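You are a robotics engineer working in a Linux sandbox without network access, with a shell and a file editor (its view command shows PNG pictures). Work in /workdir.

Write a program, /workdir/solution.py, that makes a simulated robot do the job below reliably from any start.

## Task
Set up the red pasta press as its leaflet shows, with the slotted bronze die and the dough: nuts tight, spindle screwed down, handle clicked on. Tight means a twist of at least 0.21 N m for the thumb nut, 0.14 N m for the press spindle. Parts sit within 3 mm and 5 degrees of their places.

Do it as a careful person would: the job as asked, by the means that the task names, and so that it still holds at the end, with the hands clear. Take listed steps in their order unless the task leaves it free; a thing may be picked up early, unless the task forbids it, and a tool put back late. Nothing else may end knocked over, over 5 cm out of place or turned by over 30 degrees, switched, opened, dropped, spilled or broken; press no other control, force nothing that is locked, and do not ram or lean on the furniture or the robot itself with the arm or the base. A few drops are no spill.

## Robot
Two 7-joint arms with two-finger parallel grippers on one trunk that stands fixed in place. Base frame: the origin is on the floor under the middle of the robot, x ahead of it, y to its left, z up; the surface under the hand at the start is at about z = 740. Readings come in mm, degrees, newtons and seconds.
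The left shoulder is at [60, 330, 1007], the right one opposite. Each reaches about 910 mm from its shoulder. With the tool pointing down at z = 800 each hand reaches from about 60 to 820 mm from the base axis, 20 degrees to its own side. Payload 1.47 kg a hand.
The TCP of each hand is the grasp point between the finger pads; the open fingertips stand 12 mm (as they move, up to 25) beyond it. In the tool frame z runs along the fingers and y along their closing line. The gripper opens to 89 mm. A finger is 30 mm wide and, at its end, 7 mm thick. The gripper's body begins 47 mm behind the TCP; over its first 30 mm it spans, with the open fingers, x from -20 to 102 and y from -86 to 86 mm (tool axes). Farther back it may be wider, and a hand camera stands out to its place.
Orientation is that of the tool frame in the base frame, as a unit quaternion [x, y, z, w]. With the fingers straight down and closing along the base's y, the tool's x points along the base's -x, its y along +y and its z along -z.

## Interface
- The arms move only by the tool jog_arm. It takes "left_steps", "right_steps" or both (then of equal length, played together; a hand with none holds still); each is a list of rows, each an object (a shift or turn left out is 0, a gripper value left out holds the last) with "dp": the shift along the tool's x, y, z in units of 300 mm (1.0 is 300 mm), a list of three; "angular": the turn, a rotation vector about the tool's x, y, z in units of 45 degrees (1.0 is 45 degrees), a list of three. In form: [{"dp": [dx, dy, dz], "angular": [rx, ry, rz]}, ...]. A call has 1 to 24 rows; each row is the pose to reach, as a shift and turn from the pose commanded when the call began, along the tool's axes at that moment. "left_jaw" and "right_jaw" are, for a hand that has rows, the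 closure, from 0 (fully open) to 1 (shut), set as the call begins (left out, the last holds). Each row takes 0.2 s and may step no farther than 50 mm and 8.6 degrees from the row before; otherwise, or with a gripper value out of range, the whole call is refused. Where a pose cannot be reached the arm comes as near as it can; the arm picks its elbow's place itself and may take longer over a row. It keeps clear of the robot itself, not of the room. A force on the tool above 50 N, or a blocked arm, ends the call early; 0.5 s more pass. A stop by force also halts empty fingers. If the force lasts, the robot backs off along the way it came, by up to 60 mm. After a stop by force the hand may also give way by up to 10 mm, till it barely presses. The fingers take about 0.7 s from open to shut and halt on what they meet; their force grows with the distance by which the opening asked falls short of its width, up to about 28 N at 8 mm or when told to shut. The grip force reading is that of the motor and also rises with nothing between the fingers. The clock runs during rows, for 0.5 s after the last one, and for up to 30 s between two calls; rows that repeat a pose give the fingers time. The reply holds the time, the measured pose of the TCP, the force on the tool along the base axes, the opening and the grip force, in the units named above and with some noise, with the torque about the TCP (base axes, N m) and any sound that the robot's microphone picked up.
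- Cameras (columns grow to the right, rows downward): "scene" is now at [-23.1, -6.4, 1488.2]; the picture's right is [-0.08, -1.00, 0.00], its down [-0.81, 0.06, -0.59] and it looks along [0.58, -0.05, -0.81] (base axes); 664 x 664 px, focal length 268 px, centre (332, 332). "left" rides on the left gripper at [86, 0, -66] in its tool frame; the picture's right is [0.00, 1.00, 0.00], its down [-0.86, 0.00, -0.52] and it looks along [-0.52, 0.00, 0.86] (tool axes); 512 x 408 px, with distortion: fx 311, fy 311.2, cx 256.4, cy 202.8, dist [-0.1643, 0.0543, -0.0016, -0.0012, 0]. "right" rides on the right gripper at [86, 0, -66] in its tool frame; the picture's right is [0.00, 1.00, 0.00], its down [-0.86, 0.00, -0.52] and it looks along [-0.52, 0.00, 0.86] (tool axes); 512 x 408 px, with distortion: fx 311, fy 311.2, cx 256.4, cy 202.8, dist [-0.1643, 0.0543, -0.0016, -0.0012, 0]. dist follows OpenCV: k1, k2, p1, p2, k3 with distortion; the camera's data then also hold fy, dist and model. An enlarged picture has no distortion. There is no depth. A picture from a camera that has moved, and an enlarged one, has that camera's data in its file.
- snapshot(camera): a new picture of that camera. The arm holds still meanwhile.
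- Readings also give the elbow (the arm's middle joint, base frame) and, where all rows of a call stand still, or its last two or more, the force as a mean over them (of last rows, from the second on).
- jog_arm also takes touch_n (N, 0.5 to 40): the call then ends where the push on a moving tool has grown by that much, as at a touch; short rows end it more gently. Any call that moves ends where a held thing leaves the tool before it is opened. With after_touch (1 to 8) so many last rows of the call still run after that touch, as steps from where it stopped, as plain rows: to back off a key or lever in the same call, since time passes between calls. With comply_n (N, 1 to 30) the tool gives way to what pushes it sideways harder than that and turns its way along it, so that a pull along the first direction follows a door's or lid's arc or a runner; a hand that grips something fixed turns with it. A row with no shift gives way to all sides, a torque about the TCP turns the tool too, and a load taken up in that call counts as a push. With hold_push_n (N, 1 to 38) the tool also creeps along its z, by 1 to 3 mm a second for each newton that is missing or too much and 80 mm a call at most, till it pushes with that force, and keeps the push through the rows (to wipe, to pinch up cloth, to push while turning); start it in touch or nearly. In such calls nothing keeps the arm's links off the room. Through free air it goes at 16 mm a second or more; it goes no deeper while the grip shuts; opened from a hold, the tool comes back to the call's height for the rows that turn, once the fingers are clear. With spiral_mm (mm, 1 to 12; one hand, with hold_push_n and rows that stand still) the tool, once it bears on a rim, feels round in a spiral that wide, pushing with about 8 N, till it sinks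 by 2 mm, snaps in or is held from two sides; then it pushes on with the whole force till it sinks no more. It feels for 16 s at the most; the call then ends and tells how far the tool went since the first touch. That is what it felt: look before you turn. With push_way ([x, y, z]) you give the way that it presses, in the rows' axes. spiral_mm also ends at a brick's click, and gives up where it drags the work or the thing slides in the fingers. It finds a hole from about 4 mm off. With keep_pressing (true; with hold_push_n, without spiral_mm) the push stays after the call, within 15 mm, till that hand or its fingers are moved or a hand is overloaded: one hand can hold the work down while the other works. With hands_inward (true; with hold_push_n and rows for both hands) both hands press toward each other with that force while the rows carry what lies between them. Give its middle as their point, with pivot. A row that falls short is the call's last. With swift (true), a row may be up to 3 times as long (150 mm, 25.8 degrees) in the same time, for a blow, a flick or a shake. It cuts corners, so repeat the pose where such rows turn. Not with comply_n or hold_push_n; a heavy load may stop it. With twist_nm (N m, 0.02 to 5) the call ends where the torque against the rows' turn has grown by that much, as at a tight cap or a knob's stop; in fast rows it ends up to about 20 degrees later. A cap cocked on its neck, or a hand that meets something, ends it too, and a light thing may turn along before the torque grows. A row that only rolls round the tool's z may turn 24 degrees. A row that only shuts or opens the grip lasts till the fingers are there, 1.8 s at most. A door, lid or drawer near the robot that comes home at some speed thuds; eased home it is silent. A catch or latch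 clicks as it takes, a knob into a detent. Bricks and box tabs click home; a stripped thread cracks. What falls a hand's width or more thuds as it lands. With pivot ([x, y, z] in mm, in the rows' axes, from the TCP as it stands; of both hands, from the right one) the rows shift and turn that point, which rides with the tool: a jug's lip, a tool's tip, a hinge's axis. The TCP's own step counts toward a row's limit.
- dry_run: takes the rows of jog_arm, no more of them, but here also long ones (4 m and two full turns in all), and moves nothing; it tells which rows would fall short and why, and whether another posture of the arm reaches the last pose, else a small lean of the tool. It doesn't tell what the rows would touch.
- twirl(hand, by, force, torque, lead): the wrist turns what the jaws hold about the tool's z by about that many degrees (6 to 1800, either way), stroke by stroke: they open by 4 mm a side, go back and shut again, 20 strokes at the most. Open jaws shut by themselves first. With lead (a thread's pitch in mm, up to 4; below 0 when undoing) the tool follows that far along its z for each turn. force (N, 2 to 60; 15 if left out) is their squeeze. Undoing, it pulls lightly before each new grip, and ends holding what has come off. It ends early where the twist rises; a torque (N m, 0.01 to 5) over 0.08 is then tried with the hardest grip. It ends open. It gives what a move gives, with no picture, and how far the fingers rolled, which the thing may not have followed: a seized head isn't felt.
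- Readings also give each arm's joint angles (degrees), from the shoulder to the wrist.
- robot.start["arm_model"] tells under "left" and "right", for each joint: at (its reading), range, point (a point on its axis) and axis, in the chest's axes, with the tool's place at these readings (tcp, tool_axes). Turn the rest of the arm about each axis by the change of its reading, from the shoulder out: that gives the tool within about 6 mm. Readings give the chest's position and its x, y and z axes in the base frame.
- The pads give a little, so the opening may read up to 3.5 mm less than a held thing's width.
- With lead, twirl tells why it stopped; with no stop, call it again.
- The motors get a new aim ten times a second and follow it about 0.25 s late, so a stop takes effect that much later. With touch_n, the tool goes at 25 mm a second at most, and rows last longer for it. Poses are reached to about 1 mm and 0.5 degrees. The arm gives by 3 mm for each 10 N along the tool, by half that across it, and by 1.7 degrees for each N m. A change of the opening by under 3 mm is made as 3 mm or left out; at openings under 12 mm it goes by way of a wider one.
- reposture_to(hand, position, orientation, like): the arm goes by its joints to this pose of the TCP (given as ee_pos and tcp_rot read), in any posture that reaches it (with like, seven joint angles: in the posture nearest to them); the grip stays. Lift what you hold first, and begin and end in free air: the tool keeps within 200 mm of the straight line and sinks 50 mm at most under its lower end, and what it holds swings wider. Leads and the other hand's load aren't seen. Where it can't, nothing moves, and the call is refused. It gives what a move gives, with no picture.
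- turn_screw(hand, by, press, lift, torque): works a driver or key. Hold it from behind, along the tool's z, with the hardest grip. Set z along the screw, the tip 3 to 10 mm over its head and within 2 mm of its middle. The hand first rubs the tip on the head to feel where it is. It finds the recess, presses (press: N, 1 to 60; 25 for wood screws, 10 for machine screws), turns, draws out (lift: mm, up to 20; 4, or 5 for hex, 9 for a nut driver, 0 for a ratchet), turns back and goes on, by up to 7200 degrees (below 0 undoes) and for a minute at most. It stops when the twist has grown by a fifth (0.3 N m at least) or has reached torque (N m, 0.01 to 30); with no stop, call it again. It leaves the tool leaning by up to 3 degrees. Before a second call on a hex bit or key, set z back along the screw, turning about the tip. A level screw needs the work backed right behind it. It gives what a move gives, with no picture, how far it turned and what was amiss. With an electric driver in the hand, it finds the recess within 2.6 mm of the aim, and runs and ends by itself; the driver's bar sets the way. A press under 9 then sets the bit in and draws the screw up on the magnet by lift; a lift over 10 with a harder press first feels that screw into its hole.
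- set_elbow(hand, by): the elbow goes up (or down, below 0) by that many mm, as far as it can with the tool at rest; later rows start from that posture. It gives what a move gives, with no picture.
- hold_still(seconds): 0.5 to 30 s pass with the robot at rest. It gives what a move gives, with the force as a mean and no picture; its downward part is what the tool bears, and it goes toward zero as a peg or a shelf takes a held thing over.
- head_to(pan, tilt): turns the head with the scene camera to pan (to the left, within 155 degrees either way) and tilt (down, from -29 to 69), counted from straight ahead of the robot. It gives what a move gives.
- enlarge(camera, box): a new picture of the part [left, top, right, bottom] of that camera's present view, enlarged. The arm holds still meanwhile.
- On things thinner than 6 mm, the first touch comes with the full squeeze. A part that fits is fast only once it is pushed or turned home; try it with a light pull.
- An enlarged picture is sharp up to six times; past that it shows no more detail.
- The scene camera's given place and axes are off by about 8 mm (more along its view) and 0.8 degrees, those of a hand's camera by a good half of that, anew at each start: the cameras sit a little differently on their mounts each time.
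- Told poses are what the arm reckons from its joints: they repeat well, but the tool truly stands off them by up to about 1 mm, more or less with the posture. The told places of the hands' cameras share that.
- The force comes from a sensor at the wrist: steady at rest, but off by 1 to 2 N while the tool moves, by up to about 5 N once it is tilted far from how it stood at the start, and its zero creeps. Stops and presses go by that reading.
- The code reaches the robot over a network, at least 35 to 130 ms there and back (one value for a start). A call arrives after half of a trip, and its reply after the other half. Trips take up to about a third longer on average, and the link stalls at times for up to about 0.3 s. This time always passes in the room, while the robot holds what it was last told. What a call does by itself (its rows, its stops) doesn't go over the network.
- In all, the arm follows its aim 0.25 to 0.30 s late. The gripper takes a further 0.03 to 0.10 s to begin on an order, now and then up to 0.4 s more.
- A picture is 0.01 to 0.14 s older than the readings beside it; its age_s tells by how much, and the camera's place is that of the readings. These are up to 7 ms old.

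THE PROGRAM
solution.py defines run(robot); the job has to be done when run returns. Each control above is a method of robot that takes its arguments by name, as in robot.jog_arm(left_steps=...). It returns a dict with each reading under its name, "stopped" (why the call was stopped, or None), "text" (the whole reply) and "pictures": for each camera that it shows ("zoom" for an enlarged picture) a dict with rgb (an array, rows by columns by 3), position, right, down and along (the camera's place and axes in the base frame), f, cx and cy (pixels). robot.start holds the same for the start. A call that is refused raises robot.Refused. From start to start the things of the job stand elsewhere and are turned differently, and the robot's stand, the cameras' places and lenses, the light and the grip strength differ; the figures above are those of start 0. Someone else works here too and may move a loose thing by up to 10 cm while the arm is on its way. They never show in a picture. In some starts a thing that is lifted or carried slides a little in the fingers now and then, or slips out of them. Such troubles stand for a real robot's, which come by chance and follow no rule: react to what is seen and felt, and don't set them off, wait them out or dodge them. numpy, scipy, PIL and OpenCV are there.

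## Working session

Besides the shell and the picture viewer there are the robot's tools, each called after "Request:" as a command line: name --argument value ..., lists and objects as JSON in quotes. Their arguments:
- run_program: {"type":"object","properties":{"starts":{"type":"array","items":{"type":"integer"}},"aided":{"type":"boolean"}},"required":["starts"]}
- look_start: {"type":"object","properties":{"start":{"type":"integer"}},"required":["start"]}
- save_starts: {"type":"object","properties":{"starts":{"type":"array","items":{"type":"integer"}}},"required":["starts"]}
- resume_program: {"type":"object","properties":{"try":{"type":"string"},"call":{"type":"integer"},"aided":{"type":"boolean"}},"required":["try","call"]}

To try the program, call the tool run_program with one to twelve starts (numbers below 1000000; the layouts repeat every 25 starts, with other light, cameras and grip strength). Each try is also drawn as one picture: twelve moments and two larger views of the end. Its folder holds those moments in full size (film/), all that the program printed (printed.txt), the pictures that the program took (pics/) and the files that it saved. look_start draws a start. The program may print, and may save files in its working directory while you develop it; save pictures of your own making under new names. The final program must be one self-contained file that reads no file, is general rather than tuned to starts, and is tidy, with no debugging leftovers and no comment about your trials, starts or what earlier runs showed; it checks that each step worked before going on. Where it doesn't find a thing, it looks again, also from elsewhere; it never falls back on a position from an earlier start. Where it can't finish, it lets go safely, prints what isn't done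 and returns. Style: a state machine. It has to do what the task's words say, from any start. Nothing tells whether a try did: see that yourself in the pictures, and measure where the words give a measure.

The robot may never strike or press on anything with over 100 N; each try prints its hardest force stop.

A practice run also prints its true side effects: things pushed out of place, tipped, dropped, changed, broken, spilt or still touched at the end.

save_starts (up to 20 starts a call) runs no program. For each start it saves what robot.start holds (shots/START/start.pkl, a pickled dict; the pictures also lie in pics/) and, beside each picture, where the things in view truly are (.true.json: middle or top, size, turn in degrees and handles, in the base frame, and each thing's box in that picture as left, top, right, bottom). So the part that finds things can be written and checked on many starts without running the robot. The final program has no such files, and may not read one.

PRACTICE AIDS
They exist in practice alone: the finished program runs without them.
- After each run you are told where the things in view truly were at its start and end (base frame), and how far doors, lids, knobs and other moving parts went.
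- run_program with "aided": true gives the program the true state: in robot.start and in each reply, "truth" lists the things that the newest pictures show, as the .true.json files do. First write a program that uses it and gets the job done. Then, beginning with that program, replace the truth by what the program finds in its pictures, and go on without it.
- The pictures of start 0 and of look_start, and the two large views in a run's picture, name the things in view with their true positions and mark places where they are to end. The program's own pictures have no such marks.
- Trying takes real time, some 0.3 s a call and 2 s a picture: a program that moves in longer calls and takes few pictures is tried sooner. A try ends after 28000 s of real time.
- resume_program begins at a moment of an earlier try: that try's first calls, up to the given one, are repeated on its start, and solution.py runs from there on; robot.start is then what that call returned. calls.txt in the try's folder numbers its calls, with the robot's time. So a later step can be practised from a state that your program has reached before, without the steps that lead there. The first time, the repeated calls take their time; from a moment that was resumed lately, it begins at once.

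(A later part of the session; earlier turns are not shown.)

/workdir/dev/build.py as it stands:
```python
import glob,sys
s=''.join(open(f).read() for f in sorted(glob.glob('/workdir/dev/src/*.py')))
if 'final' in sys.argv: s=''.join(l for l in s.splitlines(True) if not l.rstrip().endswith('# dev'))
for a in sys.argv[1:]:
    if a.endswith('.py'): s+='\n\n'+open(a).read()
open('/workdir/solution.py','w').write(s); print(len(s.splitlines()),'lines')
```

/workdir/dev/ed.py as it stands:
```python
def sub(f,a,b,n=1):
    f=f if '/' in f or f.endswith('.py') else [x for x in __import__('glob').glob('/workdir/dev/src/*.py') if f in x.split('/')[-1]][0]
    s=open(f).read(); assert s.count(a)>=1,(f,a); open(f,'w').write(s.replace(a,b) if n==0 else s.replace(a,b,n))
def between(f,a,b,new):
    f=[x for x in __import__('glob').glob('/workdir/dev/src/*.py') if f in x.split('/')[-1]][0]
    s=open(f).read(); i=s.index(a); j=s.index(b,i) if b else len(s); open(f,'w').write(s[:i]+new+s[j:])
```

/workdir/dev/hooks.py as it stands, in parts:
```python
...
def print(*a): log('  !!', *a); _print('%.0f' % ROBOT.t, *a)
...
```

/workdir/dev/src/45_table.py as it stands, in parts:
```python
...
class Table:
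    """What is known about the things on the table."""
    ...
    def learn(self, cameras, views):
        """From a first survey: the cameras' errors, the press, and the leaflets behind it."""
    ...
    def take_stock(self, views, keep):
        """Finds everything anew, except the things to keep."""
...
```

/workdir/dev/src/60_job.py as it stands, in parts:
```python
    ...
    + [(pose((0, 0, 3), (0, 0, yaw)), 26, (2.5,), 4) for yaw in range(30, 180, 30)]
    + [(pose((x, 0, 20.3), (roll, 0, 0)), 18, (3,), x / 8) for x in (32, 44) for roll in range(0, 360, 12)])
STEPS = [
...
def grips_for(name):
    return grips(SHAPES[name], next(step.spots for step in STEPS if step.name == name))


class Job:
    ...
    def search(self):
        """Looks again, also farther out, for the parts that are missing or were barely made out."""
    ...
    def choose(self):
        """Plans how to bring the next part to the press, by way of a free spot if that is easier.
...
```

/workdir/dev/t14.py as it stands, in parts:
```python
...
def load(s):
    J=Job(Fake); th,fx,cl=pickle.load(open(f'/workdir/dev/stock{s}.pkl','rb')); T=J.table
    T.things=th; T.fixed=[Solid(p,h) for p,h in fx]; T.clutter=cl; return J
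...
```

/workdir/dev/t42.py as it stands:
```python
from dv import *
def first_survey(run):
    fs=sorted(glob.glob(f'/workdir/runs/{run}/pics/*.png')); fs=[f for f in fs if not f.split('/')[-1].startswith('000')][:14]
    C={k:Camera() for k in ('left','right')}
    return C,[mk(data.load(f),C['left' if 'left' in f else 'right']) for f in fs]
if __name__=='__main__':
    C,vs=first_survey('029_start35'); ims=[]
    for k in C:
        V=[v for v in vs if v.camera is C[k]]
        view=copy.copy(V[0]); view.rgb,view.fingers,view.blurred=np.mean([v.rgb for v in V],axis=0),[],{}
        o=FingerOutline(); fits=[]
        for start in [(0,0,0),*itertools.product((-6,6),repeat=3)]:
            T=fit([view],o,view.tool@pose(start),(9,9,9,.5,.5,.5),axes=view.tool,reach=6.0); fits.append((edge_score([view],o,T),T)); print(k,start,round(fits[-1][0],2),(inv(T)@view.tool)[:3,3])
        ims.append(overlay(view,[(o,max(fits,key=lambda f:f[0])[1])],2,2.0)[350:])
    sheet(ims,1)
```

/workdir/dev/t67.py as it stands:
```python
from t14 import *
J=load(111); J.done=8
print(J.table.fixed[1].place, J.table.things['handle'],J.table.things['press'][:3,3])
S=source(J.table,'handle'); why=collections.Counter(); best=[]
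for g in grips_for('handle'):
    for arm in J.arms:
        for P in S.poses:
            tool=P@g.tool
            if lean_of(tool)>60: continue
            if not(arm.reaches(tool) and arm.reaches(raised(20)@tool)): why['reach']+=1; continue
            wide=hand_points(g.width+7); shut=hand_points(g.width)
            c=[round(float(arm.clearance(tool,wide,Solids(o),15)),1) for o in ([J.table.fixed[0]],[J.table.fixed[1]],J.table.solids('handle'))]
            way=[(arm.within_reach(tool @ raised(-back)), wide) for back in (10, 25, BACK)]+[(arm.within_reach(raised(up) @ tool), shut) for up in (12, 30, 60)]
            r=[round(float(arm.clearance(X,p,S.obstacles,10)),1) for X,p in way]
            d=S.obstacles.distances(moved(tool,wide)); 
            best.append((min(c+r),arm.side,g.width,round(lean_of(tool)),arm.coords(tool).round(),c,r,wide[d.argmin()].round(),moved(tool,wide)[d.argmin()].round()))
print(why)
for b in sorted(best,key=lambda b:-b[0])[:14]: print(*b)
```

```bash
cd /workdir/dev; cat src/45_table.py src/40_arm.py src/30_search.py
```

```text
# ---------------------------------------------------------------- the table

SHAPES = {'press': PRESS, 'block': BLOCK, 'spare die': SPARE_DIE, 'die': DIE, 'bridge': BRIDGE,
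          'piston': PISTON, 'handle': HANDLE, 'first nut': NUT, 'second nut': NUT, 'dough': DOUGH,
          'barrel': BARREL, 'spindle': SPINDLE}
# The heights at which a thing can rest, and how many places are tried on each.
FLOORS = ((TABLE, 20), (TABLE + 26, 5), (TABLE + 11.5, 3), (TABLE + 74, 3), (TABLE + 79, 3), (TABLE + 189, 3))
RESTING = (3, 3, 0, 0, 0, 3)
LEANING = (3, 3, 3, 6, 6, 4)
LIKELY, PLAIN, SURE = 0.07, 0.1, 0.15


def best_of(hits):
    """The best of these (score, pose) pairs."""
    return max(hits, key=lambda hit: hit[0], default=(0.0, None))


class Table:
    """What is known about the things on the table."""

    def __init__(self):
        self.things, self.scores = {}, {}
        self.fixed = [box((100, 1200), (-900, 900), (TABLE - 200, TABLE))]
        self.grid, self.clutter = Atlas([]), None
        self.bumps = []  # Where a hand has met something unseen.

    def solids(self, *without):
        return [s for name, T in self.things.items() if name not in without for s in SHAPES[name].at(T)]

    def obstacles(self, *without):
        return Solids(self.fixed + self.solids(*without))

    def learn(self, cameras, views):
        """From a first survey: the cameras' errors, the press, and the leaflets behind it."""
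        for camera in cameras:
            calibrate_by_fingers(camera, [view for view in views if view.camera is camera])
        points = calibrate_by_features(cameras, views)
        top = np.mgrid[330:600:15, -120:220:15, TABLE:TABLE + 1].reshape(3, -1).T
        for camera in cameras:
            camera.cast = np.median(np.vstack([sample(view.tones(), view.project(top))[view.shows(top)]
                                               for view in views if view.camera is camera]), axis=0)
        self.find('press', Atlas(views))
        if 'press' not in self.things:
            raise Trouble('the press is not to be seen')
        self.fixed[1:] = backdrop(points[(points[:, 0] > self.things['press'][0, 3] + 60)
                                         & (points[:, 2] > TABLE + 30) & (norm(points) < 1800)])

    def refine(self, cameras, views):
        """Corrects the cameras' errors on the things that were found."""
        names = [name for name in self.things if SHAPES[name] is not SPINDLE]
        things = [[SHAPES[name], self.things[name]] for name in names]
        calibrate_by_shapes(cameras, views, things)
        self.things.update({name: T for name, (_, T) in zip(names, things)})

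    def with_things(self, **things):
        """The table as it will be once these things have these poses."""
        future = copy.copy(self)
        future.things = {**self.things, **things}
        return future

    def take_stock(self, views, keep):
        """Finds everything anew, except the things to keep."""
        self.things = {name: self.things[name] for name in keep}
        atlas = Atlas(views, self.solids())
        for name in SHAPES:
            if name not in keep:
                self.find(name, atlas)
        busy = np.maximum(atlas.level(TABLE)['busy'], atlas.level(TABLE + 15)['busy']) > 0.5
        busy &= atlas.distances(TABLE + 10, Solids(self.solids()), 15) >= 15
        self.clutter = distance_transform_edt(~binary_opening(busy, np.ones((7, 7)))) * Atlas.CELL

    def find(self, name, atlas):
        """Looks for a thing in every way that it can rest, on the table and on other things."""
        self.things.pop(name, None)
        shape, views, others, obstacles = SHAPES[name], atlas.views, self.solids(), self.obstacles()

        def rated(T, doubt):
            T = fit(views, shape, T, doubt, others)
            overlap = -obstacles.clearance(moved(T, shape.hull))
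            return match(views, shape, T, others) * (1 if overlap < 3 else 0.6 if overlap < 13 else 0), T

        @functools.lru_cache(maxsize=None)
        def open_at(floor):
            return (atlas.distances(floor - 3, obstacles, 1) < 0) & (atlas.distances(floor + 8, obstacles, 6) >= 6)

        def candidates(rest, floor, count):
            return atlas.candidates(shape, rest, floor, open_at(floor), count) if open_at(floor).any() else ()

        best, found = 0.0, None
        for tilt, (floor, count) in itertools.product(shape.rests + shape.propped, FLOORS):
            for k, T in enumerate(candidates(shape.resting(tilt), floor, count)):
                best, found = best_of([(best, found), rated(T, RESTING)])
                if k >= 2 and best > SURE:
                    break
            if best > SURE:
                break
        leaning = [] if best > SURE else [T for rest in shape.leanings() for T in candidates(rest, TABLE, 3)]
        tries = []
        if found is not None:
            tries += [(rated(T, RESTING), 1.15) for T in shape.rivals(found)]
            leaning.append(found)
        leaning = sorted((rated(T, LEANING) for T in leaning), key=lambda hit: -hit[0])[:4]
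        first = best  # dev
        tries += [(best_of(rated(rated(T, LEANING)[1], LEANING) for _, T in leaning), 1.4)]
        for (score, T), margin in tries:
            if score > margin * best:
                best, found = score, T
        if found is not None: log('  found', name, best, moved(found, shape.middle), found[:3, 2], first, np.array([t[0][0] for t in tries]))  # dev
        self.scores[name] = best
        if best > LIKELY:
            self.things[name] = found

    def from_clutter(self, points):
        """How far the low ones of these points keep from things of unknown shape."""
        cells = np.rint((points[points[:, 2] < TABLE + 40, :2] - self.grid.low) / Atlas.CELL).astype(int)
        return self.clutter[tuple(np.clip(cells, 0, self.grid.size - 1).T)].min(initial=99.0)

    def free_spot(self, name):
        """The roomiest place on the table that both hands reach with ease."""
        places = self.grid.places()
        room = np.minimum(self.clutter, self.grid.distances(TABLE + 10, Solids(self.solids(name)), 110))
        room = np.minimum(room, 110) - 0.05 * norm(places - (450, 0))
        room[(np.abs(places - (440, 0)) > (90, 150)).any(-1)] = -99
        return np.append(places.reshape(-1, 2)[room.argmax()], TABLE)


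def backdrop(points):
    """A slab behind the plane that most of these points lie on, if there is one."""
    if len(points) < 30:
        return []
    trios = points[np.random.default_rng(0).integers(len(points), size=(300, 3))]
    normals = unit(np.cross(trios[:, 1] - trios[:, 0], trios[:, 2] - trios[:, 0]))
    close = np.abs(np.einsum('tni,ti->tn', points - trios[:, :1], normals)) < 4
    inliers = points[close[np.argmax(close.sum(1) * (np.abs(normals[:, 0]) > 0.5))]]
    normal = np.linalg.svd(inliers - inliers.mean(0), full_matrices=False)[2][2]
    face = pose(inliers.mean(0), swing((1, 0, 0), normal * np.sign(normal[0])))
    return [box((0, 200), (-800, 800), (-200, 240)).at(face)]


# ---------------------------------------------------------------- the arms

DOWN = pose(turn=(0, 180, 0))


def tool_pose(coords):
    """The tool's pose from its position, its lean about x and y, and its yaw."""
    return pose(coords[:3], (*coords[3:5], 0)) @ spun(coords[5]) @ DOWN


def gap(A, B):
    """The distance and the angle between two poses."""
    return norm(A[:3, 3] - B[:3, 3]), norm(turn_of(inv(A) @ B))


class Arm:
    """One arm with its gripper and camera."""

    UPPER, FORE, WRIST, OFFSET = 297.7, 351.2, 247.0, 76.0
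    SPAN, THICK = 644.0, 62.0
    AT_EASE = [0, -28, 0, 117, 0, 92, 0]

    def __init__(self, robot, side):
        self.robot, self.side, self.sign = robot, side, 1 if side == 'left' else -1
        self.shoulder = np.add(robot.start['chest position'], (60, 330 * self.sign, 0))
        self.other_shoulder = self.shoulder - (0, 660 * self.sign, 0)
        self.camera = Camera()
        self.heard, self.balks = '', []
        self.note(robot.start)
        self.aim = self.tcp

    def note(self, reply):
        turn = Rotation.from_quat(reply[self.side + '_tcp_rot']).as_rotvec(degrees=True)
        self.tcp = pose(reply[self.side + '_ee_pos'], turn)
        self.width = reply[self.side + '_gripper_width']
        self.grips_something = reply[self.side + '_finger_force'] > 1 and self.width > 5
        self.force, self.torque = np.array(reply[self.side + '_force']), np.array(reply[self.side + '_torque'])
        self.joints = reply[self.side + '_joint angles']
        self.heard += ''.join(line for line in reply['text'].splitlines() if line.startswith('heard'))
        self.reply = reply  # dev

    def twist(self, T):
        """The torque on the tool about the vertical through T, in N m."""
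        return (self.torque + np.cross((self.tcp - T)[:3, 3] / 1000, self.force))[2]

    def contact(self, force, torque):
        """The point at which the hand touches, judged by what was added to this force and torque."""
        force, torque = self.force - force, self.torque - torque
        points = moved(self.tcp, hand_points(round(self.width)))
        miss = norm(np.cross(points - self.tcp[:3, 3], force) - 1000 * torque) / max(norm(force), 1.0)
        return points[np.argmin(miss + points[:, 2] / 2)]

    def wrist(self, T):
        return T[:3, 3] - self.WRIST * T[:3, 2]

    def forearm(self, T):
        """For a tool pose: the wrist joint's place, seen from the shoulder, and the forearm's direction."""
        z, line = T[:3, 2], self.wrist(T) - self.shoulder
        line = line - self.OFFSET * unit(line - (line @ z) * z)
        span = norm(line)
        droop = np.arccos(min(1.0, (span ** 2 + self.FORE ** 2 - self.UPPER ** 2) / (2 * span * self.FORE)))
        slope = np.arcsin(line[2] / span) - droop
        return line, np.append(unit(line[:2]) * np.cos(slope), np.sin(slope))

    def posture(self, T):
        """For a tool pose: the reach to spare, the wrist's roll, and its bend down from the forearm."""
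        line, way = self.forearm(T)
        bend = np.degrees(np.arcsin(way[2]) - np.arcsin(T[2, 2].clip(-1, 1)))
        return self.SPAN - norm(line), heading(-way @ T[:3, :2]) % 360, bend

    def clearance(self, T, points, obstacles, enough=15.0):
        """How far these points of the tool, its wrist and the forearm keep from the obstacles."""
        line, way = self.forearm(T)
        bones = np.vstack([moved(T, np.outer((-195, -225, -255), UP)),
                           self.shoulder + line - np.outer((0, 50, 100, 150, 200), way)])
        return min(obstacles.clearance(moved(T, points), enough),
                   obstacles.clearance(bones, enough + self.THICK) - self.THICK)

    def reaches(self, T):
        spare, roll, bend = self.posture(T)
        return spare >= 0 and 22 < roll < 338 and bend > 10 and norm(self.wrist(T) - self.other_shoulder) > 300

    def balks_near(self, T):
        """How often the arm has fallen short of a pose like T."""
        return sum(norm(self.wrist(T) - self.wrist(other)) < 60 for other in self.balks)

    def within_reach(self, T):
        """T, leaned away from the shoulder as far as the reach demands."""
        outward = unit(np.cross(T[:3, 3] - self.shoulder, UP))
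        for _ in range(12):
            spare = self.posture(T)[0]
            if spare >= 0:
                break
            T = about(T[:3, 3], outward * (0.1 - spare / 4.5)) @ T
        return T

    def coords(self, T):
        """Position, lean and yaw of T, the yaw counted on without a jump inside the wrist's range."""
        lean = swing(-UP, T[:3, 2])
        yaw = heading(-(pose(turn=-lean) @ T)[:3, 0])
        rough = heading(T[:3, 3] - self.shoulder) + self.posture(T)[1]
        return np.r_[T[:3, 3], lean[:2], rough + (yaw - rough + 180) % 360 - 180]

    def play(self, poses, opening=None, **options):
        """Runs the tool through the poses. Tells whether a touch or a twist ended the move."""
        if opening is not None:
            options[self.side + '_jaw'] = float(np.clip(1 - opening / OPEN, 0, 1))
        poses, held = list(poses) + [poses[-1]] * 2, self.width
        while poses:
            part, poses = poses[:20], poses[20:]
            steps = [inv(self.aim) @ T for T in part]
            rows = [{'dp': (S[:3, 3] / 300).tolist(), 'angular': (turn_of(S) / 45).tolist()} for S in steps]
            reply = self.robot.jog_arm(**{self.side + '_steps': rows}, **options)
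            self.note(reply)
            stop, self.aim = reply['stopped'] or '', self.tcp
            if 'asked' in stop:
                return True
            if 'left the tool' in stop and (opening is not None or abs(self.width - held) < 3):
                log('   false alarm', self.width)  # dev
                poses = part[1 + np.argmin([sum(gap(self.tcp, T)) for T in part]):] + poses
            elif stop or 'short by' in reply['text']:
                log('   text:', [l for l in reply['text'].splitlines() if not l.startswith(('left_', 'right_', 'chest', 'head '))], self.joints)  # dev
                self.balks += [] if 'left the tool' in stop else (part + poses)[-1:]
                raise Trouble(stop or 'the arm fell short')
            elif poses:
                self.aim = part[-1]
        return False

    def straight(self, goal, step=12.0, **options):
        """Moves along a line, by at most step mm a row."""
        distance, angle = gap(self.aim, goal)
        start, end = self.coords(self.aim), self.coords(goal)
        shares = np.linspace(0, 1, int(max(distance / step, angle / min(step / 2, 7.0))) + 2)[1:]
        return self.play([tool_pose(start + share * (end - start)) for share in shares], **options)

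    def settle_on(self, goal):
        """Takes out what is left between the tool and a goal close by."""
        for _ in range(3):
            distance, angle = gap(self.tcp, goal)
            if distance < 0.25 and angle < 0.25:
                break
            self.straight(goal, 5.0)

    def set_jaws(self, opening):
        self.play([self.aim] * 2, opening)

    def is_twisted(self):
        """Whether the elbow has wandered far to one side."""
        return abs(self.joints[2]) > 35

    def untwist(self):
        turn = Rotation.from_matrix(self.tcp[:3, :3]).as_quat()
        self.note(self.robot.reposture_to(hand=self.side, position=self.tcp[:3, 3].tolist(),
                                          orientation=turn.tolist(), like=self.AT_EASE))
        self.aim = self.tcp

    def view(self, picture):
        return View(picture, self.camera, self.tcp, self.width)

    def look(self):
        return self.view(self.robot.snapshot(camera=self.side)['pictures'][self.side])

    def look_closer(self, wide, points, margin=8.0):
        """An enlarged view of the part of the wide view that holds these points."""
        uv = wide.project(points)
        border = margin * wide.focal[0] / norm(points.mean(0) - wide.eye)
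        low = np.clip(uv.min(0) - border, 0, wide.size - 60)
        high = np.clip(uv.max(0) + border, low + 60, wide.size)
        reply = self.robot.enlarge(camera=self.side, box=np.r_[low, high].astype(int).tolist())
        return self.view(reply['pictures']['zoom'])


# ---------------------------------------------------------------- finding things

# Mean and spread of log red/green, log blue/green and log red, relative to the wooden top.
COLOURS = {
    'red': ((0.95, 0.27, -0.2), (0.35, 0.25, 0.7)),
    'bronze': ((0.12, -0.75, 0.15), (0.2, 0.28, 0.5)),
    'yellow': ((-0.2, -0.18, 0.42), (0.11, 0.19, 0.45)),
    'pine': ((-0.07, -0.14, 0.3), (0.09, 0.14, 0.35)),
    'steel': ((-0.32, 0.4, 0.2), (0.14, 0.15, 0.7)),
    'white': ((-0.3, 0.35, 0.55), (0.12, 0.15, 0.35)),
    'black': ((-0.2, 0.33, -1.3), (0.17, 0.2, 0.55)),
    'brown': ((0.08, 0.15, -0.8), (0.2, 0.2, 0.45)),
}


def likeness(tones, colour):
    """How well these tones fit a colour, from 0 to 1."""
    mean, doubt = np.float32(COLOURS[colour])
    features = tones @ np.float32([[1, 0, 1], [-1, -1, 0], [0, 1, 0]])
    return np.exp(-0.5 * np.sum(((features - mean) / doubt) ** 2, -1))


def colour_score(views, shape, T, others=()):
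    """How well the colours inside the shape's outline fit it, from 0 to 1."""
    known = np.isin(shape.colours, list(COLOURS))
    points, colours = moved(T, shape.skin[known]), shape.colours[known]
    total, count = 0.0, 5
    for view in views:
        seen = view.shows(points, shape.at(T) + list(others))
        for colour in set(colours[seen]):
            uv = view.project(points[seen & (colours == colour)])
            total += likeness(sample(view.tones(), uv) - view.camera.cast, colour).sum()
            count += len(uv)
    return total / count


def match(views, shape, T, others=()):
    """How well the views agree with the shape at this pose."""
    return edge_score(views, shape, T, others) * min(1.0, colour_score(views, shape, T, others) / 0.15)


class Atlas:
    """The views laid over each other on level planes. What is at a plane's height comes out sharp."""

    CELL, LEVEL, COARSE = 2.0, 3.0, 5

    def __init__(self, views, solids=(), low=(280, -440), high=(860, 440)):
        self.views, self.solids, self.low = views, list(solids), np.array(low, float)
        self.knots = np.int32(np.subtract(high, low) / self.CELL / self.COARSE)
        self.size = self.knots * self.COARSE
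        self.levels = {}

    def places(self):
        return self.low + self.CELL * np.moveaxis(np.indices(self.size), 0, -1)

    def distances(self, z, solids, enough):
        """A map of the distance from the solids at height z."""
        points = np.c_[self.places().reshape(-1, 2), np.full(self.size.prod(), z)]
        strips = [solids.distances(strip, enough) for strip in np.array_split(points, 30)]
        return np.concatenate(strips).reshape(self.size)

    def level(self, z):
        """Maps of the edges' directions, of their strength and of where each colour stands out, at height z."""
        z = TABLE + self.LEVEL * round((z - TABLE) / self.LEVEL)
        if z not in self.levels:
            cells = (np.indices(self.knots).reshape(2, -1).T + 0.5) * self.COARSE - 0.5
            knots = np.c_[self.low + self.CELL * cells, np.full(len(cells), z)]
            total, count = 0.0, 0.5
            for view in self.views:
                coarse = np.c_[view.project(knots), view.shows(knots, self.solids)].reshape(*self.knots, 3)
                fine = cv2.resize(coarse.astype(np.float32), self.size[::-1].tolist())
                tones = sample(view.tones(1.0), fine[..., :2]) - view.camera.cast
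                dx, dy = (cv2.Sobel(tones, -1, *order, scale=1 / 8) for order in ((0, 1), (1, 0)))
                xx, yy, xy = (cv2.transform(a * b, np.ones((1, 3))) for a, b in ((dx, dx), (dy, dy), (dx, dy)))
                edges = np.dstack([xx - yy, 2 * xy, xx + yy]) / (xx + yy + 0.01)[..., None]
                weight = fine[..., 2:] ** 2
                total, count = total + weight * np.dstack([edges, tones]), count + weight
            mean = total / count
            maps = {colour: likeness(total[..., 3:] / (count - 0.499), colour) for colour in COLOURS}
            maps = {colour: fits - 0.7 * cv2.blur(fits, (51, 51)) for colour, fits in maps.items()}
            self.levels[z] = {'cos': mean[..., 0].copy(), 'sin': mean[..., 1].copy(), 'busy': mean[..., 2], **maps}
        return self.levels[z]

    def scores(self, shape, T):
        """For each cell, how well the shape fits if T is shifted there."""
        eye = T[:3, 3] + 1000 * UP
        points, tangents = shape.lines(T, eye)
        body = Solids(shape.at(T))
        level = np.flatnonzero(~body.hide(points, eye) & (np.abs(tangents[:, 2]) < 0.5))
        level = level[::1 + len(level) // 80]
        angles = 2 * np.arctan2(tangents[level, 1], tangents[level, 0])
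        terms = [(p, name, -w / len(level)) for name, weights in (('cos', np.cos(angles)), ('sin', np.sin(angles)))
                 for p, w in zip(points[level], weights) if abs(w) > 0.2]
        skin = moved(T, shape.skin)
        top = np.flatnonzero(~body.hide(skin, eye) & np.isin(shape.colours, list(COLOURS)))
        top = top[::1 + len(top) // 25]
        terms += [(skin[k], shape.colours[k], 0.5 / len(top)) for k in top]
        pad = 60
        total = np.zeros(self.size + 2 * pad, np.float32)
        for point, name, weight in terms:
            i, j = pad - np.rint(point[:2] / self.CELL).astype(int)
            total[i:i + self.size[0], j:j + self.size[1]] += np.float32(weight) * self.level(point[2])[name]
        return total[pad:-pad, pad:-pad]

    def candidates(self, shape, rest, floor, allowed, count):
        """The likeliest poses of the shape in the allowed cells, resting in this way on a floor."""
        span = 360 if abs(rest[2, 2]) < 0.999 else 360 / shape.folds if shape.folds else 1
        step = np.degrees(4.0 / norm(moved(rest, shape.points)[:, :2]).max())
        poses = [raised(floor) @ spun(yaw) @ rest for yaw in spread(0, span, step)]
        best, which = np.full(self.size, -1.0), np.zeros(self.size, int)
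        for k, T in enumerate(poses):
            score = self.scores(shape, T)
            which[score > best] = k
            best = np.maximum(best, score)
        best[~allowed] = -1
        peaks = np.argwhere((best == maximum_filter(best, 9)) & allowed)
        peaks = sorted(peaks, key=lambda cell: -best[tuple(cell)])[:count]
        return [pose((*(self.low + self.CELL * cell), 0)) @ poses[which[tuple(cell)]] for cell in peaks]
```

```bash
cd /workdir/dev; sed -n 280,330p src/60_job.py; cat t41.py; cat t14.py
```

```text
        return self.choose if self.done < len(STEPS) else self.finish

    def way_aside(self, name, limit=60.0):
        """The easiest way to bring a part to a roomier spot, or None."""
        if norm(self.table.free_spot(name)[:2] - self.table.things[name][:2, 3]) < 50:
            return None
        here = source(self.table, name)
        return cheapest(plan_transfer(self.arms, self.choices(name), [here, stop], limit)
                        for stop in stopovers(self.table, name, SHAPES[name].rests))

    def way_down(self):
        """The easiest way to lay the held part on the table, or None."""
        return cheapest(plan_transfer([self.arm], [self.grip], [stop])
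                        for stop in stopovers(self.table, self.name, self.shape.rests + self.shape.teeters))

    def start(self, name, transfer, then):
        """Sets out to carry a part."""
        self.name, self.transfer, self.then = name, transfer, then
        t = transfer  # dev
        log('   plan', name, t.arm.side, then.__name__, 'cost', float(t.grip.cost), t.pick.cost, t.place.cost, 'w', t.grip.width, t.pick.opening, t.place.opening, t.arm.coords(t.pick.part @ t.grip.tool).round(), t.arm.coords(t.place.part @ t.grip.tool).round())  # dev
        return self.fetch

    # The states.

    def survey(self):
        """Photographs the table from many sides and finds all that is loose on it."""
        table, step = self.table, self.step
        views = self.photograph(SURVEY)
        self.name = step.name
        cameras, keep = [arm.camera for arm in self.arms], ['press'] + [step.name for step in STEPS[:self.done]]
        if 'press' not in table.things:
            table.learn(cameras, views)
            table.take_stock(views, keep)
            table.refine(cameras, views)
            log('  cameras', *[np.r_[c.shift, c.turn] for c in cameras], self.table.things['press'][:3, 3], heading(self.table.things['press'][:, 0]))  # dev
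            return self.search
        part = self.in_press(views, [s for name in keep for s in SHAPES[name].at(table.things[name])])
        if part is not None:
            table.things[step.name], table.scores[step.name] = part, SURE
            keep.append(step.name)
        table.take_stock(views, keep)
        if part is None or not self.sits(part, step.set):
            return self.search
        self.fastened = self.fastened and self.sits(part, step.home)
        return self.fasten if self.is_loose else self.accept(part)

    def search(self):
        """Looks again, also farther out, for the parts that are missing or were barely made out."""
        table = self.table
        missing = [step.name for step in STEPS[self.done:] if table.scores[step.name] < PLAIN]
        if missing:
from t14 import *
import io,contextlib
def chain(s,name,tilt,xy,yaw,verbose=False):
    J=load(s); k=[x.name for x in STEPS].index(name)
    for st in STEPS[:k]: J.table.things[st.name]=J.goal(st,st.home,J.table.things['press'])
    J.done=k; sh=SHAPES[name]
    T=pose((*xy,TABLE))@spun(yaw)@sh.resting(tilt)
    if J.table.obstacles(name).clearance(moved(T,sh.hull)[moved(T,sh.hull)[:,2]>TABLE+3])<2: return None
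    J.table.things[name]=T; out=[]
    for n in range(6):
        try:
            with contextlib.redirect_stdout(io.StringIO()): J.choose()
        except Trouble as e: return out+['FAIL']
        t=J.transfer
        if J.then==J.seat: return out+['seat %.0f'%t.cost]
        P=t.place.part; tl=tilt_of(P); out.append('^'*int(moved(P,sh.hull)[:,2].min()>TABLE+1)+'%.0f(c%.0f l%.0f/%.0f)'%(tl,t.cost,lean_of(t.pick.part@t.grip.tool),lean_of(P@t.grip.tool)))
        if not np.isclose(tl,sh.rests,atol=1).any() or moved(P,sh.hull)[:,2].min()>TABLE+1: P=pose((*moved(P,sh.middle)[:2],TABLE))@spun(heading(P[:,0] if sh.folds else P[:,2]))@sh.resting(max(r for r in sh.rests if r<tl+1))
        J.table.things[name]=P
    return out+['LOOP']
if __name__=='__main__':
  rng=np.random.default_rng(1)
  for name in sys.argv[1:]:
    name=name.replace('_',' '); sh=SHAPES[name]
    for tilt in sh.rests[1:] or sh.rests:
        for k in range(3):
            while True:
                s=int(rng.integers(13)); xy=rng.uniform((420,-200),(700,220)).round(); yaw=rng.uniform(0,360); t0=time.time()
                r=chain(s,name,tilt,xy,yaw)
                if r: break
            print(name,tilt,s,xy,r,'%.0fs'%(time.time()-t0),flush=True)
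from dv import *
from t12 import Fake
def load(s):
    J=Job(Fake); th,fx,cl=pickle.load(open(f'/workdir/dev/stock{s}.pkl','rb')); T=J.table
    T.things=th; T.fixed=[Solid(p,h) for p,h in fx]; T.clutter=cl; return J
if __name__=='__main__':
  import io,contextlib
  for s in map(int,sys.argv[1:]):
    J=load(s); print('== start',s); state=J.make_room; t0=time.time(); n=0
    while J.done<9 and n<30:
        n+=1; f=io.StringIO()
        try:
            with contextlib.redirect_stdout(f): state=state()
        except Trouble as e: print('  TROUBLE',J.name,e); break
        if state==J.fetch:
            if J.transfer.cost>4 or J.then==J.put_down: print(f.getvalue(),end='')
            J.table.things[J.name]=J.transfer.place.part; state=J.make_room
            if J.then==J.seat: J.table.things[J.name]=J.goal(J.step,J.step.home); J.done+=1; state=J.choose
    worst=99
    for arm in J.arms:
        for place, yaw, pitch in SURVEY:
            T = spun(yaw * arm.sign) @ pose(turn=(0, -pitch, 0)) @ DOWN
            X=arm.within_reach(pose(np.multiply(place, (1, arm.sign, 1)) + UP*25 - moved(T, CAMERA)) @ T)
            worst=min(worst,arm.clearance(X,hand_points(OPEN),J.table.obstacles(),99))
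    print('   %.0fs survey clearance %.0f'%(time.time()-t0,worst),flush=True)
```

```bash
cd /workdir/dev; export OMP_NUM_THREADS=1; PYTHONPATH=. python3 - <<'E'
from ed import *
sub('job',"18, (3,), x / 8) for x in (32, 44)","18, (3, -1), x / 8) for x in (32, 44)")
E
python3 build.py hooks.py; time python3 t67.py
```

```text
1925 lines
[[  0.87  -0.01   0.5  914.03]
 [  0.01   1.     0.    38.12]
 [ -0.5    0.     0.87 800.78]
 [  0.     0.     0.     1.  ]] [[ -0.17   0.99   0.   731.7 ]
 [  0.99   0.17   0.    54.22]
 [  0.     0.    -1.   769.4 ]
 [  0.     0.     0.     1.  ]] [640.88  40.96 740.  ]
Counter({'reach': 1714})
1.4 left 18 35 [722. 112. 770. -35.  -6. 100.] [1.4, 15.0, 2.7] [7.7, 10.0, 10.0, 5.5, 10.0, 10.0] [-15.  16.  25.] [706. 108. 741.]
0.6 left 18 28 [729.  97. 772. -27.   7. 102.] [0.6, 1.4, 4.0] [4.8, 9.9, 10.0, 10.0, 10.0, 10.0] [-15. -16.  25.] [738. 102. 741.]
0.6 left 18 28 [727. 109. 772. -27.   7. 102.] [0.6, 3.0, 7.3] [6.4, 10.0, 10.0, 10.0, 10.0, 10.0] [-15. -16.  25.] [736. 114. 741.]
0.3 left 18 40 [722. 114. 769. -39.  -7. 280.] [0.3, 15.0, 6.4] [8.0, 10.0, 10.0, 8.4, 10.0, 10.0] [ 15. -16.  25.] [707. 107. 740.]
0.2 left 18 40 [724. 102. 769. -39.  -7. 280.] [0.3, 15.0, 0.2] [1.9, 10.0, 10.0, 1.7, 10.0, 10.0] [-11. -46. -34.] [676. 108. 802.]
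-0.7 left 18 45 [723. 104. 767. -44.  -7. 100.] [-0.7, 13.9, 2.3] [6.3, 10.0, 10.0, 4.2, 10.0, 10.0] [-15.  16.  25.] [709.  94. 739.]
-0.7 left 18 45 [721. 116. 767. -44.  -7. 100.] [-0.7, 15.0, 6.0] [6.4, 10.0, 10.0, 10.0, 10.0, 10.0] [-15.  16.  25.] [707. 106. 739.]
-1.0 left 18 25 [723. 108. 773. -25.  -4. 100.] [3.8, 15.0, -1.0] [2.2, 10.0, 10.0, 2.4, 10.0, 10.0] [  7.  50. -34.] [671. 108. 806.]
-1.6 left 18 25 [723. 107. 769. -25.  -4. 100.] [0.1, 15.0, -1.6] [-0.6, 9.7, 10.0, 0.5, 10.0, 10.0] [  7.  54. -38.] [668. 107. 806.]
-1.7 left 18 35 [724. 100. 770. -35.  -6. 100.] [1.4, 15.0, -1.7] [0.3, 9.2, 10.0, 0.0, 10.0, 10.0] [  7.  54. -38.] [668. 107. 805.]
-1.8 left 18 37 [728. 101. 770. -36.   4. 103.] [-1.8, 0.7, 3.8] [4.0, 9.0, 10.0, 10.0, 10.0, 10.0] [-15. -16.  25.] [738. 101. 738.]
-1.8 left 18 37 [718. 112. 770. -33. -16.  96.] [-1.8, 15.0, -0.1] [5.3, 8.9, 10.0, -0.2, 5.1, 10.0] [-15.  16.  25.] [708. 108. 738.]
-1.8 left 18 37 [726. 113. 770. -36.   4. 103.] [-1.8, 2.3, 11.7] [5.7, 10.0, 10.0, 10.0, 10.0, 10.0] [-15. -16.  25.] [736. 113. 738.]
-1.8 right 18 37 [737.  -5. 770.  36.  -4. 283.] [-1.8, 6.2, 2.5] [5.2, 10.0, 10.0, 6.3, 10.0, 10.0] [-15. -16.  25.] [727.  -4. 738.]
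real	0m11.804s
user	0m11.185s
sys	0m0.250s
```

```bash
cd /workdir/dev; export OMP_NUM_THREADS=1; cat > t69.py <<'E'
from t14 import *
for s in (109,110,111):
    J=load(s); J.done=8; t0=time.time()
    try: J.choose()
    except Trouble as e: print(e)
    print(s,time.time()-t0,len(grips_for('handle')))
E
(python3 t69.py > /tmp/a.txt 2>&1 &) ; timeout 550 python3 t41.py handle; cat /tmp/a.txt
```

```text
handle 90 6 [507. -22.] ['22(c9 l18/50)', 'seat 1'] 12s
handle 90 3 [ 574. -188.] ['22(c9 l18/50)', 'seat 1'] 7s
handle 90 5 [571. -62.] ['22(c9 l18/50)', 'seat 1'] 7s
handle 180 3 [477. -90.] ['105(c10 l40/35)', '22(c9 l18/50)', 'seat 1'] 24s
handle 180 10 [431.  22.] ['105(c10 l40/35)', '22(c9 l18/50)', 'seat 1'] 24s
handle 180 11 [437.  69.] ['180(c0 l0/0)', '105(c9 l40/35)', '22(c9 l18/50)', 'seat 1'] 44s
   plan handle right put_down cost 6.5 2.04 6.33 w 18 25 25 [704.0, -64.0, 798.0, 16.0, 6.0, 229.0] [411.0, 43.0, 776.0, -53.0, -2.0, 161.0]
109 11.664973258972168 2367
   plan handle left seat cost 0.75 4.45 1.37 w 26 33 42 [617.0, -63.0, 780.0, -14.0, -32.0, 61.0] [639.0, 46.0, 1008.0, -15.0, -0.0, 270.0]
110 1.0175564289093018 2367
   plan handle left put_down cost 6.5 6.72 2.79 w 18 25 34 [722.0, 112.0, 770.0, -35.0, -6.0, 100.0] [421.0, -51.0, 770.0, 30.0, -18.0, 240.0]
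111 23.62457275390625 2367
```

```bash
cd /workdir/dev; cat t66.py; cat t64.py; cat rec.py | head -60; ls /workdir; ls /workdir/runs | tail -30; cat hooks.py; cat exp_slip.py; cat lg.sh
```

```text
from t44 import *
def survey_after(run,t):
    """the 14 views of the first survey after robot time t"""
    C,_=all_views(run)
    fs=sorted(glob.glob(f'/workdir/runs/{run}/pics/*.png'),key=lambda f:int(f.split('/')[-1].split('_')[0]))[3:]
    ts=[float(l.split()[1]) for l in open(f'/workdir/runs/{run}/calls.txt') if l.split()[-1] in('snapshot','enlarge')]
    assert len(ts)==len(fs),(len(ts),len(fs))
    fs=[f for f,x in zip(fs,ts) if x>t][:14]
    return C,[mk(data.load(f),C['left' if 'left' in f else 'right']) for f in fs]
CASES=(('038_start109',1564,(721,-21,759)),('038_start110',1405,(627,-68,764)),('038_start111',1396,(731,53,755)))
if __name__=='__main__':
    ims=[]
    for run,t,p in CASES:
        C,vs=survey_after(run,t); ims+=crops(vs,p,6,130,3)
    sheet(ims,6)
from t44 import *
import io,contextlib,os
def calibrated(run):
    C,vs=first_survey(run); T=Table()
    with contextlib.redirect_stdout(io.StringIO()):
        T.learn(list(C.values()),vs); T.take_stock(vs,['press']); T.refine(list(C.values()),vs)
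    return T,vs
class A2(Atlas):
    K=0.7
    def level(self,z):
        m=Atlas.level(self,z)
        if 'done' not in m:
            for c in COLOURS: m[c]=m[c]-self.K*cv2.blur(m[c],(51,51))
            m['done']=1
        return m
for run in sys.argv[1:]:
    T,vs=calibrated(run); th=dict(T.things)
    if run=='036_start76': th['spindle']=pose((699.6,72.2,TABLE))@spun(heading((.45,-.89)))@SPINDLE.resting(94)
    P=PRESS.at(th['press']); out=[]
    As=[Atlas(vs,P),A2(vs,P)]; T.things={'press':th['press']}
    for name in SHAPES:
        if name=='press': continue
        sh=SHAPES[name]; X=th[name]; ob=T.obstacles(); floor=TABLE+26 if moved(X,sh.hull)[:,2].min()>TABLE+20 else TABLE
        tilt=min(sh.rests+sh.propped,key=lambda t:abs(t-tilt_of(X))); r=[]
        for A in As:
            allowed=(A.distances(floor-3,ob,1)<0)&(A.distances(floor+8,ob,6)>=6)
            r.append(next((k for k,Y in enumerate(A.candidates(sh,tilt,floor,allowed,60)) if norm((moved(Y,sh.middle)-moved(X,sh.middle))[:2])<6),99))
        out.append(f'{name[:6]} {r[0]}/{r[1]}'); T.things[name]=X
    print(run,'  '.join(out),flush=True)
from dv import *
import zlib,functools
def solids(l): return [Solid(*x) for x in l]
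@functools.lru_cache(None)
def pics(run):
    out={}
    for f in sorted(glob.glob(f'/workdir/runs/{run}/pics/*.png')):
        out[zlib.crc32(np.array(Image.open(f).convert('RGB')).tobytes())]=f
    return out
def records(run,state=None,name=None,first=True):
    R=pickle.load(open(f'/workdir/runs/{run}/rec.pkl','rb')); out=[]; seen=set()
    for r in R:
        if (state and r['state'] not in state.split(',')) or (name and r['name'] not in name.split(',')): continue
        k=(r['views'][0][0],r['state'],r['name'])
        if first and k in seen: continue
        seen.add(k); r['run']=run; out.append(r)
    return out
def views(r):
    vs=[]
    for h,e,c,f,*w in r['views']:
        C=cam(e); C.cast=c; p=data.load(pics(r['run'])[h])
        if w: v=View(p,C,f,w[0])
        else: v=mk(p,C,base=vs[0] if vs else None); v.fingers=solids(f)
        v.file=pics(r['run'])[h]; vs.append(v)
    return vs
def draw(r,T=None,k=-1,S=1,gain=1.0,label=''):
    v=views(r)[k]; im=np.ascontiguousarray(overlay(v,[(SHAPES[r['name']],r['out'] if T is None else T)],S,gain,solids(r['others'])))
    cv2.putText(im,f"{r['run'][4:]} {r['state'][:7]} {r['t']:.0f} {label}",(4,16),0,.55,(0,255,255),1,cv2.LINE_AA); return im
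dev
pics
runs
shots
solution.py
start0
034_start75
034_start77
034_start79
034_start80
034_start82
034_start85
035_start75
035_start77
035_start79
035_start81
035_start83
035_start86
036_start100
036_start76
036_start78
036_start84
036_start86
036_start87
037_start101
037_start102
037_start104
037_start105
037_start107
037_start108
038_start103
038_start105
038_start109
038_start110
038_start111
038_start112
import pickle, zlib, traceback
MOST_TROUBLES = 6
REC, _fit = [], fit
def _sol(ss): return [(s.place, s.half, s.colour, s.is_round, s.bore) for s in ss]
def fit(views, shape, T, doubt, others=(), axes=np.eye(4), reach=4.0):
    out = _fit(views, shape, T, doubt, others, axes, reach)
    if len(views) <= 3 and shape in SHAPES.values():
        REC.append(dict(state=traceback.extract_stack()[-2].name.replace('tried', 'measure_grip'), name=[k for k, v in SHAPES.items() if v is shape][0], T=T, out=out,
            doubt=doubt, others=_sol(others), axes=axes, reach=reach, t=ROBOT.t,
            views=[(zlib.crc32(np.ascontiguousarray(v.rgb).tobytes()), np.r_[v.camera.shift, v.camera.turn], v.camera.cast, v.tool, v.width) for v in views]))
    return out
class Spy:
    def __init__(self, robot): self.robot, self.start, self.Refused, self.n, self.t = robot, robot.start, robot.Refused, 0, 0
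    def __getattr__(self, name):
        def call(**k):
            self.n += 1; r = getattr(self.robot, name)(**k); self.t = r.get('t', self.t); return r
        return call
_out = open('log.txt', 'w')
def log(*a):
    _out.write(' '.join(str(np.round(np.asarray(x, float), 2).tolist() if isinstance(x, (np.ndarray, float, np.floating)) else x) for x in a) + ('' if str(a[0]).startswith(' ') else f'  [call {ROBOT.n}]') + '\n'); _out.flush()
_print = print
def print(*a): log('  !!', *a); _print('%.0f' % ROBOT.t, *a)
def run(robot):
    global ROBOT
    ROBOT = Spy(robot); ROBOT.start.setdefault('chest position', (0.1, -0.1, 1007.2))
    try: Job(ROBOT).run()
    except Exception: log('  !! CRASH', traceback.format_exc()); _print('CRASH (see log.txt)')
    finally: pickle.dump(REC, open('rec.pkl', 'wb'))
_travel, _play = Job.travel, Arm.play
DROPPED, PLAN = set(), {}
def travel(self, arm, goal, opening=None):
    if not PLAN:
        rng = np.random.default_rng(int(abs(ROBOT.start['left_ee_pos'][0] * 1000)))
        PLAN.update({n: rng.uniform(0.25, 0.95) for n in list(rng.choice(['first nut', 'second nut'], 1)) + list(rng.choice(['piston', 'spindle', 'handle', 'die', 'dough', 'barrel'], 2, replace=False))})
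        log('  drops', PLAN)
    if self.grip is not None and arm is self.arm and self.name in PLAN and self.name not in DROPPED and self.then == self.seat:
        DROPPED.add(self.name)
        def play(poses, opening=None, **k):
            del arm.play
            arm.play(poses[:1 + int(PLAN[self.name] * len(poses))]); w = arm.width
            log('  DROP', self.name, self.held_pose()[:3, 3], tilt_of(self.held_pose()))
            arm.set_jaws(w + 10); arm.set_jaws(DOUGH_SQUEEZE if self.shape is DOUGH else 0)
            if self.shape is not DOUGH: raise Trouble('left the tool (hook)')
            arm.play(poses[int(PLAN[self.name] * len(poses)):])
        arm.play = play
    _travel(self, arm, goal, opening)
Job.travel = travel
#!/bin/bash
f=$(find /workdir/runs/$1 -name log.txt | head -1); grep -v '^  found' $f | sed 's/\.0\([], ]\)/\1/g; s/, /,/g' | cut -c1-${2:-190}
```

```bash
cd /workdir/dev; export OMP_NUM_THREADS=1; cat > t70.py <<'E'
from t44 import *
import io,contextlib,re
for run in sys.argv[1:]:
    C,vs=first_survey(run); T=Table(); f=io.StringIO(); t0=time.time()
    with contextlib.redirect_stdout(f):
        T.learn(list(C.values()),vs); T.take_stock(vs,['press'])
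    print('==',run,'%.0fs'%(time.time()-t0))
    for l in f.getvalue().splitlines():
        if 'found' in l and float(re.search(r' (\d\.\d+) ',l).group(1))<0.2: print(l)
    sys.stdout.flush()
E
(python3 t70.py 036_start76 036_start78 036_start84 036_start86 036_start87 036_start100 035_start81 > /tmp/a.txt 2>&1 &); timeout 570 python3 t70.py 037_start101 037_start102 037_start104 037_start105 037_start107 037_start108 038_start110; cat /tmp/a.txt
```

```text
== 037_start101 59s
  found barrel 0.18 [421.02, 51.6, 777.5] [0.0, -0.0, 1.0] 0.18 [0.03, 0.18]
  found spindle 0.18 [701.01, 73.4, 755.39] [0.44, -0.89, -0.07] 0.18 [0.08, 0.04, 0.03, 0.18]
== 037_start102 50s
  found press 0.17 [639.23, 88.48, 840.15] [0.0, 0.0, 1.0] 0.17 [0.18]
  found barrel 0.15 [708.81, 252.98, 777.5] [-0.0, -0.0, 1.0] 0.15 [0.02, 0.18]
  found spindle 0.18 [484.24, 51.83, 751.7] [-0.72, -0.68, 0.16] 0.18 [0.04, 0.11, 0.05, 0.18]
== 037_start104 49s
  found press 0.19 [691.5, -8.94, 840.15] [-0.0, -0.0, 1.0] 0.19 [0.2]
  found barrel 0.19 [755.6, 184.16, 777.5] [-0.0, 0.0, 1.0] 0.19 [0.04, 0.19]
== 037_start105 47s
  found barrel 0.18 [709.33, 74.87, 777.5] [-0.0, -0.0, 1.0] 0.18 [0.02, 0.17]
  found spindle 0.16 [735.38, -15.64, 751.7] [-0.84, -0.53, 0.16] 0.16 [0.03, 0.12, 0.05, 0.16]
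== 037_start107 80s
  found spindle 0.15 [426.59, -233.55, 751.7] [0.97, 0.19, 0.16] 0.15 [0.03, 0.1, 0.07, 0.16]
== 037_start108 52s
  found press 0.19 [640.08, 39.85, 840.15] [-0.0, 0.0, 1.0] 0.19 [0.19]
  found barrel 0.15 [666.26, 203.04, 777.5] [-0.0, 0.0, 1.0] 0.15 [0.03, 0.16]
  found spindle 0.17 [720.24, 85.01, 751.7] [0.2, -0.97, 0.16] 0.17 [0.05, 0.13, 0.07, 0.18]
== 038_start110 93s
  found press 0.19 [639.15, 41.29, 840.15] [0.0, -0.0, 1.0] 0.19 [0.19]
  found handle 0.19 [675.94, -136.18, 780.7] [-0.0, -0.0, 1.0] 0.19 [0.1, 0.19]
  found barrel 0.15 [679.42, 173.23, 777.5] [-0.0, -0.0, 1.0] 0.15 [0.04, 0.15]
== 036_start76 60s
  found barrel 0.19 [420.12, 50.84, 777.5] [0.0, 0.0, 1.0] 0.19 [0.02, 0.19]
  found spindle 0.16 [699.6, 72.24, 755.39] [0.45, -0.89, -0.07] 0.16 [0.08, 0.03, 0.02, 0.16]
== 036_start78 46s
  found spindle 0.16 [549.66, -155.9, 751.7] [-0.76, -0.64, 0.16] 0.16 [0.03, 0.09, 0.05, 0.17]
== 036_start84 118s
  found press 0.19 [641.01, 40.1, 840.15] [0.0, -0.0, 1.0] 0.19 [0.19]
  found barrel 0.14 [524.54, 141.21, 777.5] [0.0, -0.0, 1.0] 0.14 [0.03, 0.14]
  found spindle 0.14 [550.91, -197.23, 751.7] [-0.79, 0.59, 0.16] 0.14 [0.02, 0.11, 0.06, 0.14]
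== 036_start86 51s
  found press 0.16 [638.94, 40.61, 840.15] [0.0, -0.0, 1.0] 0.16 [0.16]
  found handle 0.17 [722.68, -110.57, 780.7] [-0.0, 0.0, 1.0] 0.17 [0.09, 0.18]
  found barrel 0.16 [557.04, 129.03, 777.5] [-0.0, -0.0, 1.0] 0.16 [0.02, 0.16]
  found spindle 0.19 [384.93, 27.05, 751.7] [-0.57, -0.81, 0.16] 0.19 [0.06, 0.11, 0.07, 0.19]
== 036_start87 50s
  found spindle 0.18 [560.19, 162.31, 751.7] [-0.99, -0.0, 0.16] 0.18 [0.04, 0.13, 0.07, 0.18]
== 036_start100 81s
  found barrel 0.17 [672.74, 191.55, 777.5] [-0.0, -0.0, 1.0] 0.17 [0.04, 0.17]
  found spindle 0.14 [476.97, -168.16, 751.7] [0.3, -0.94, 0.16] 0.14 [0.04, 0.11, 0.06, 0.15]
```

```bash
cd /workdir/dev; python3 build.py hooks.py exp_slip.py
```

```text
1946 lines
```

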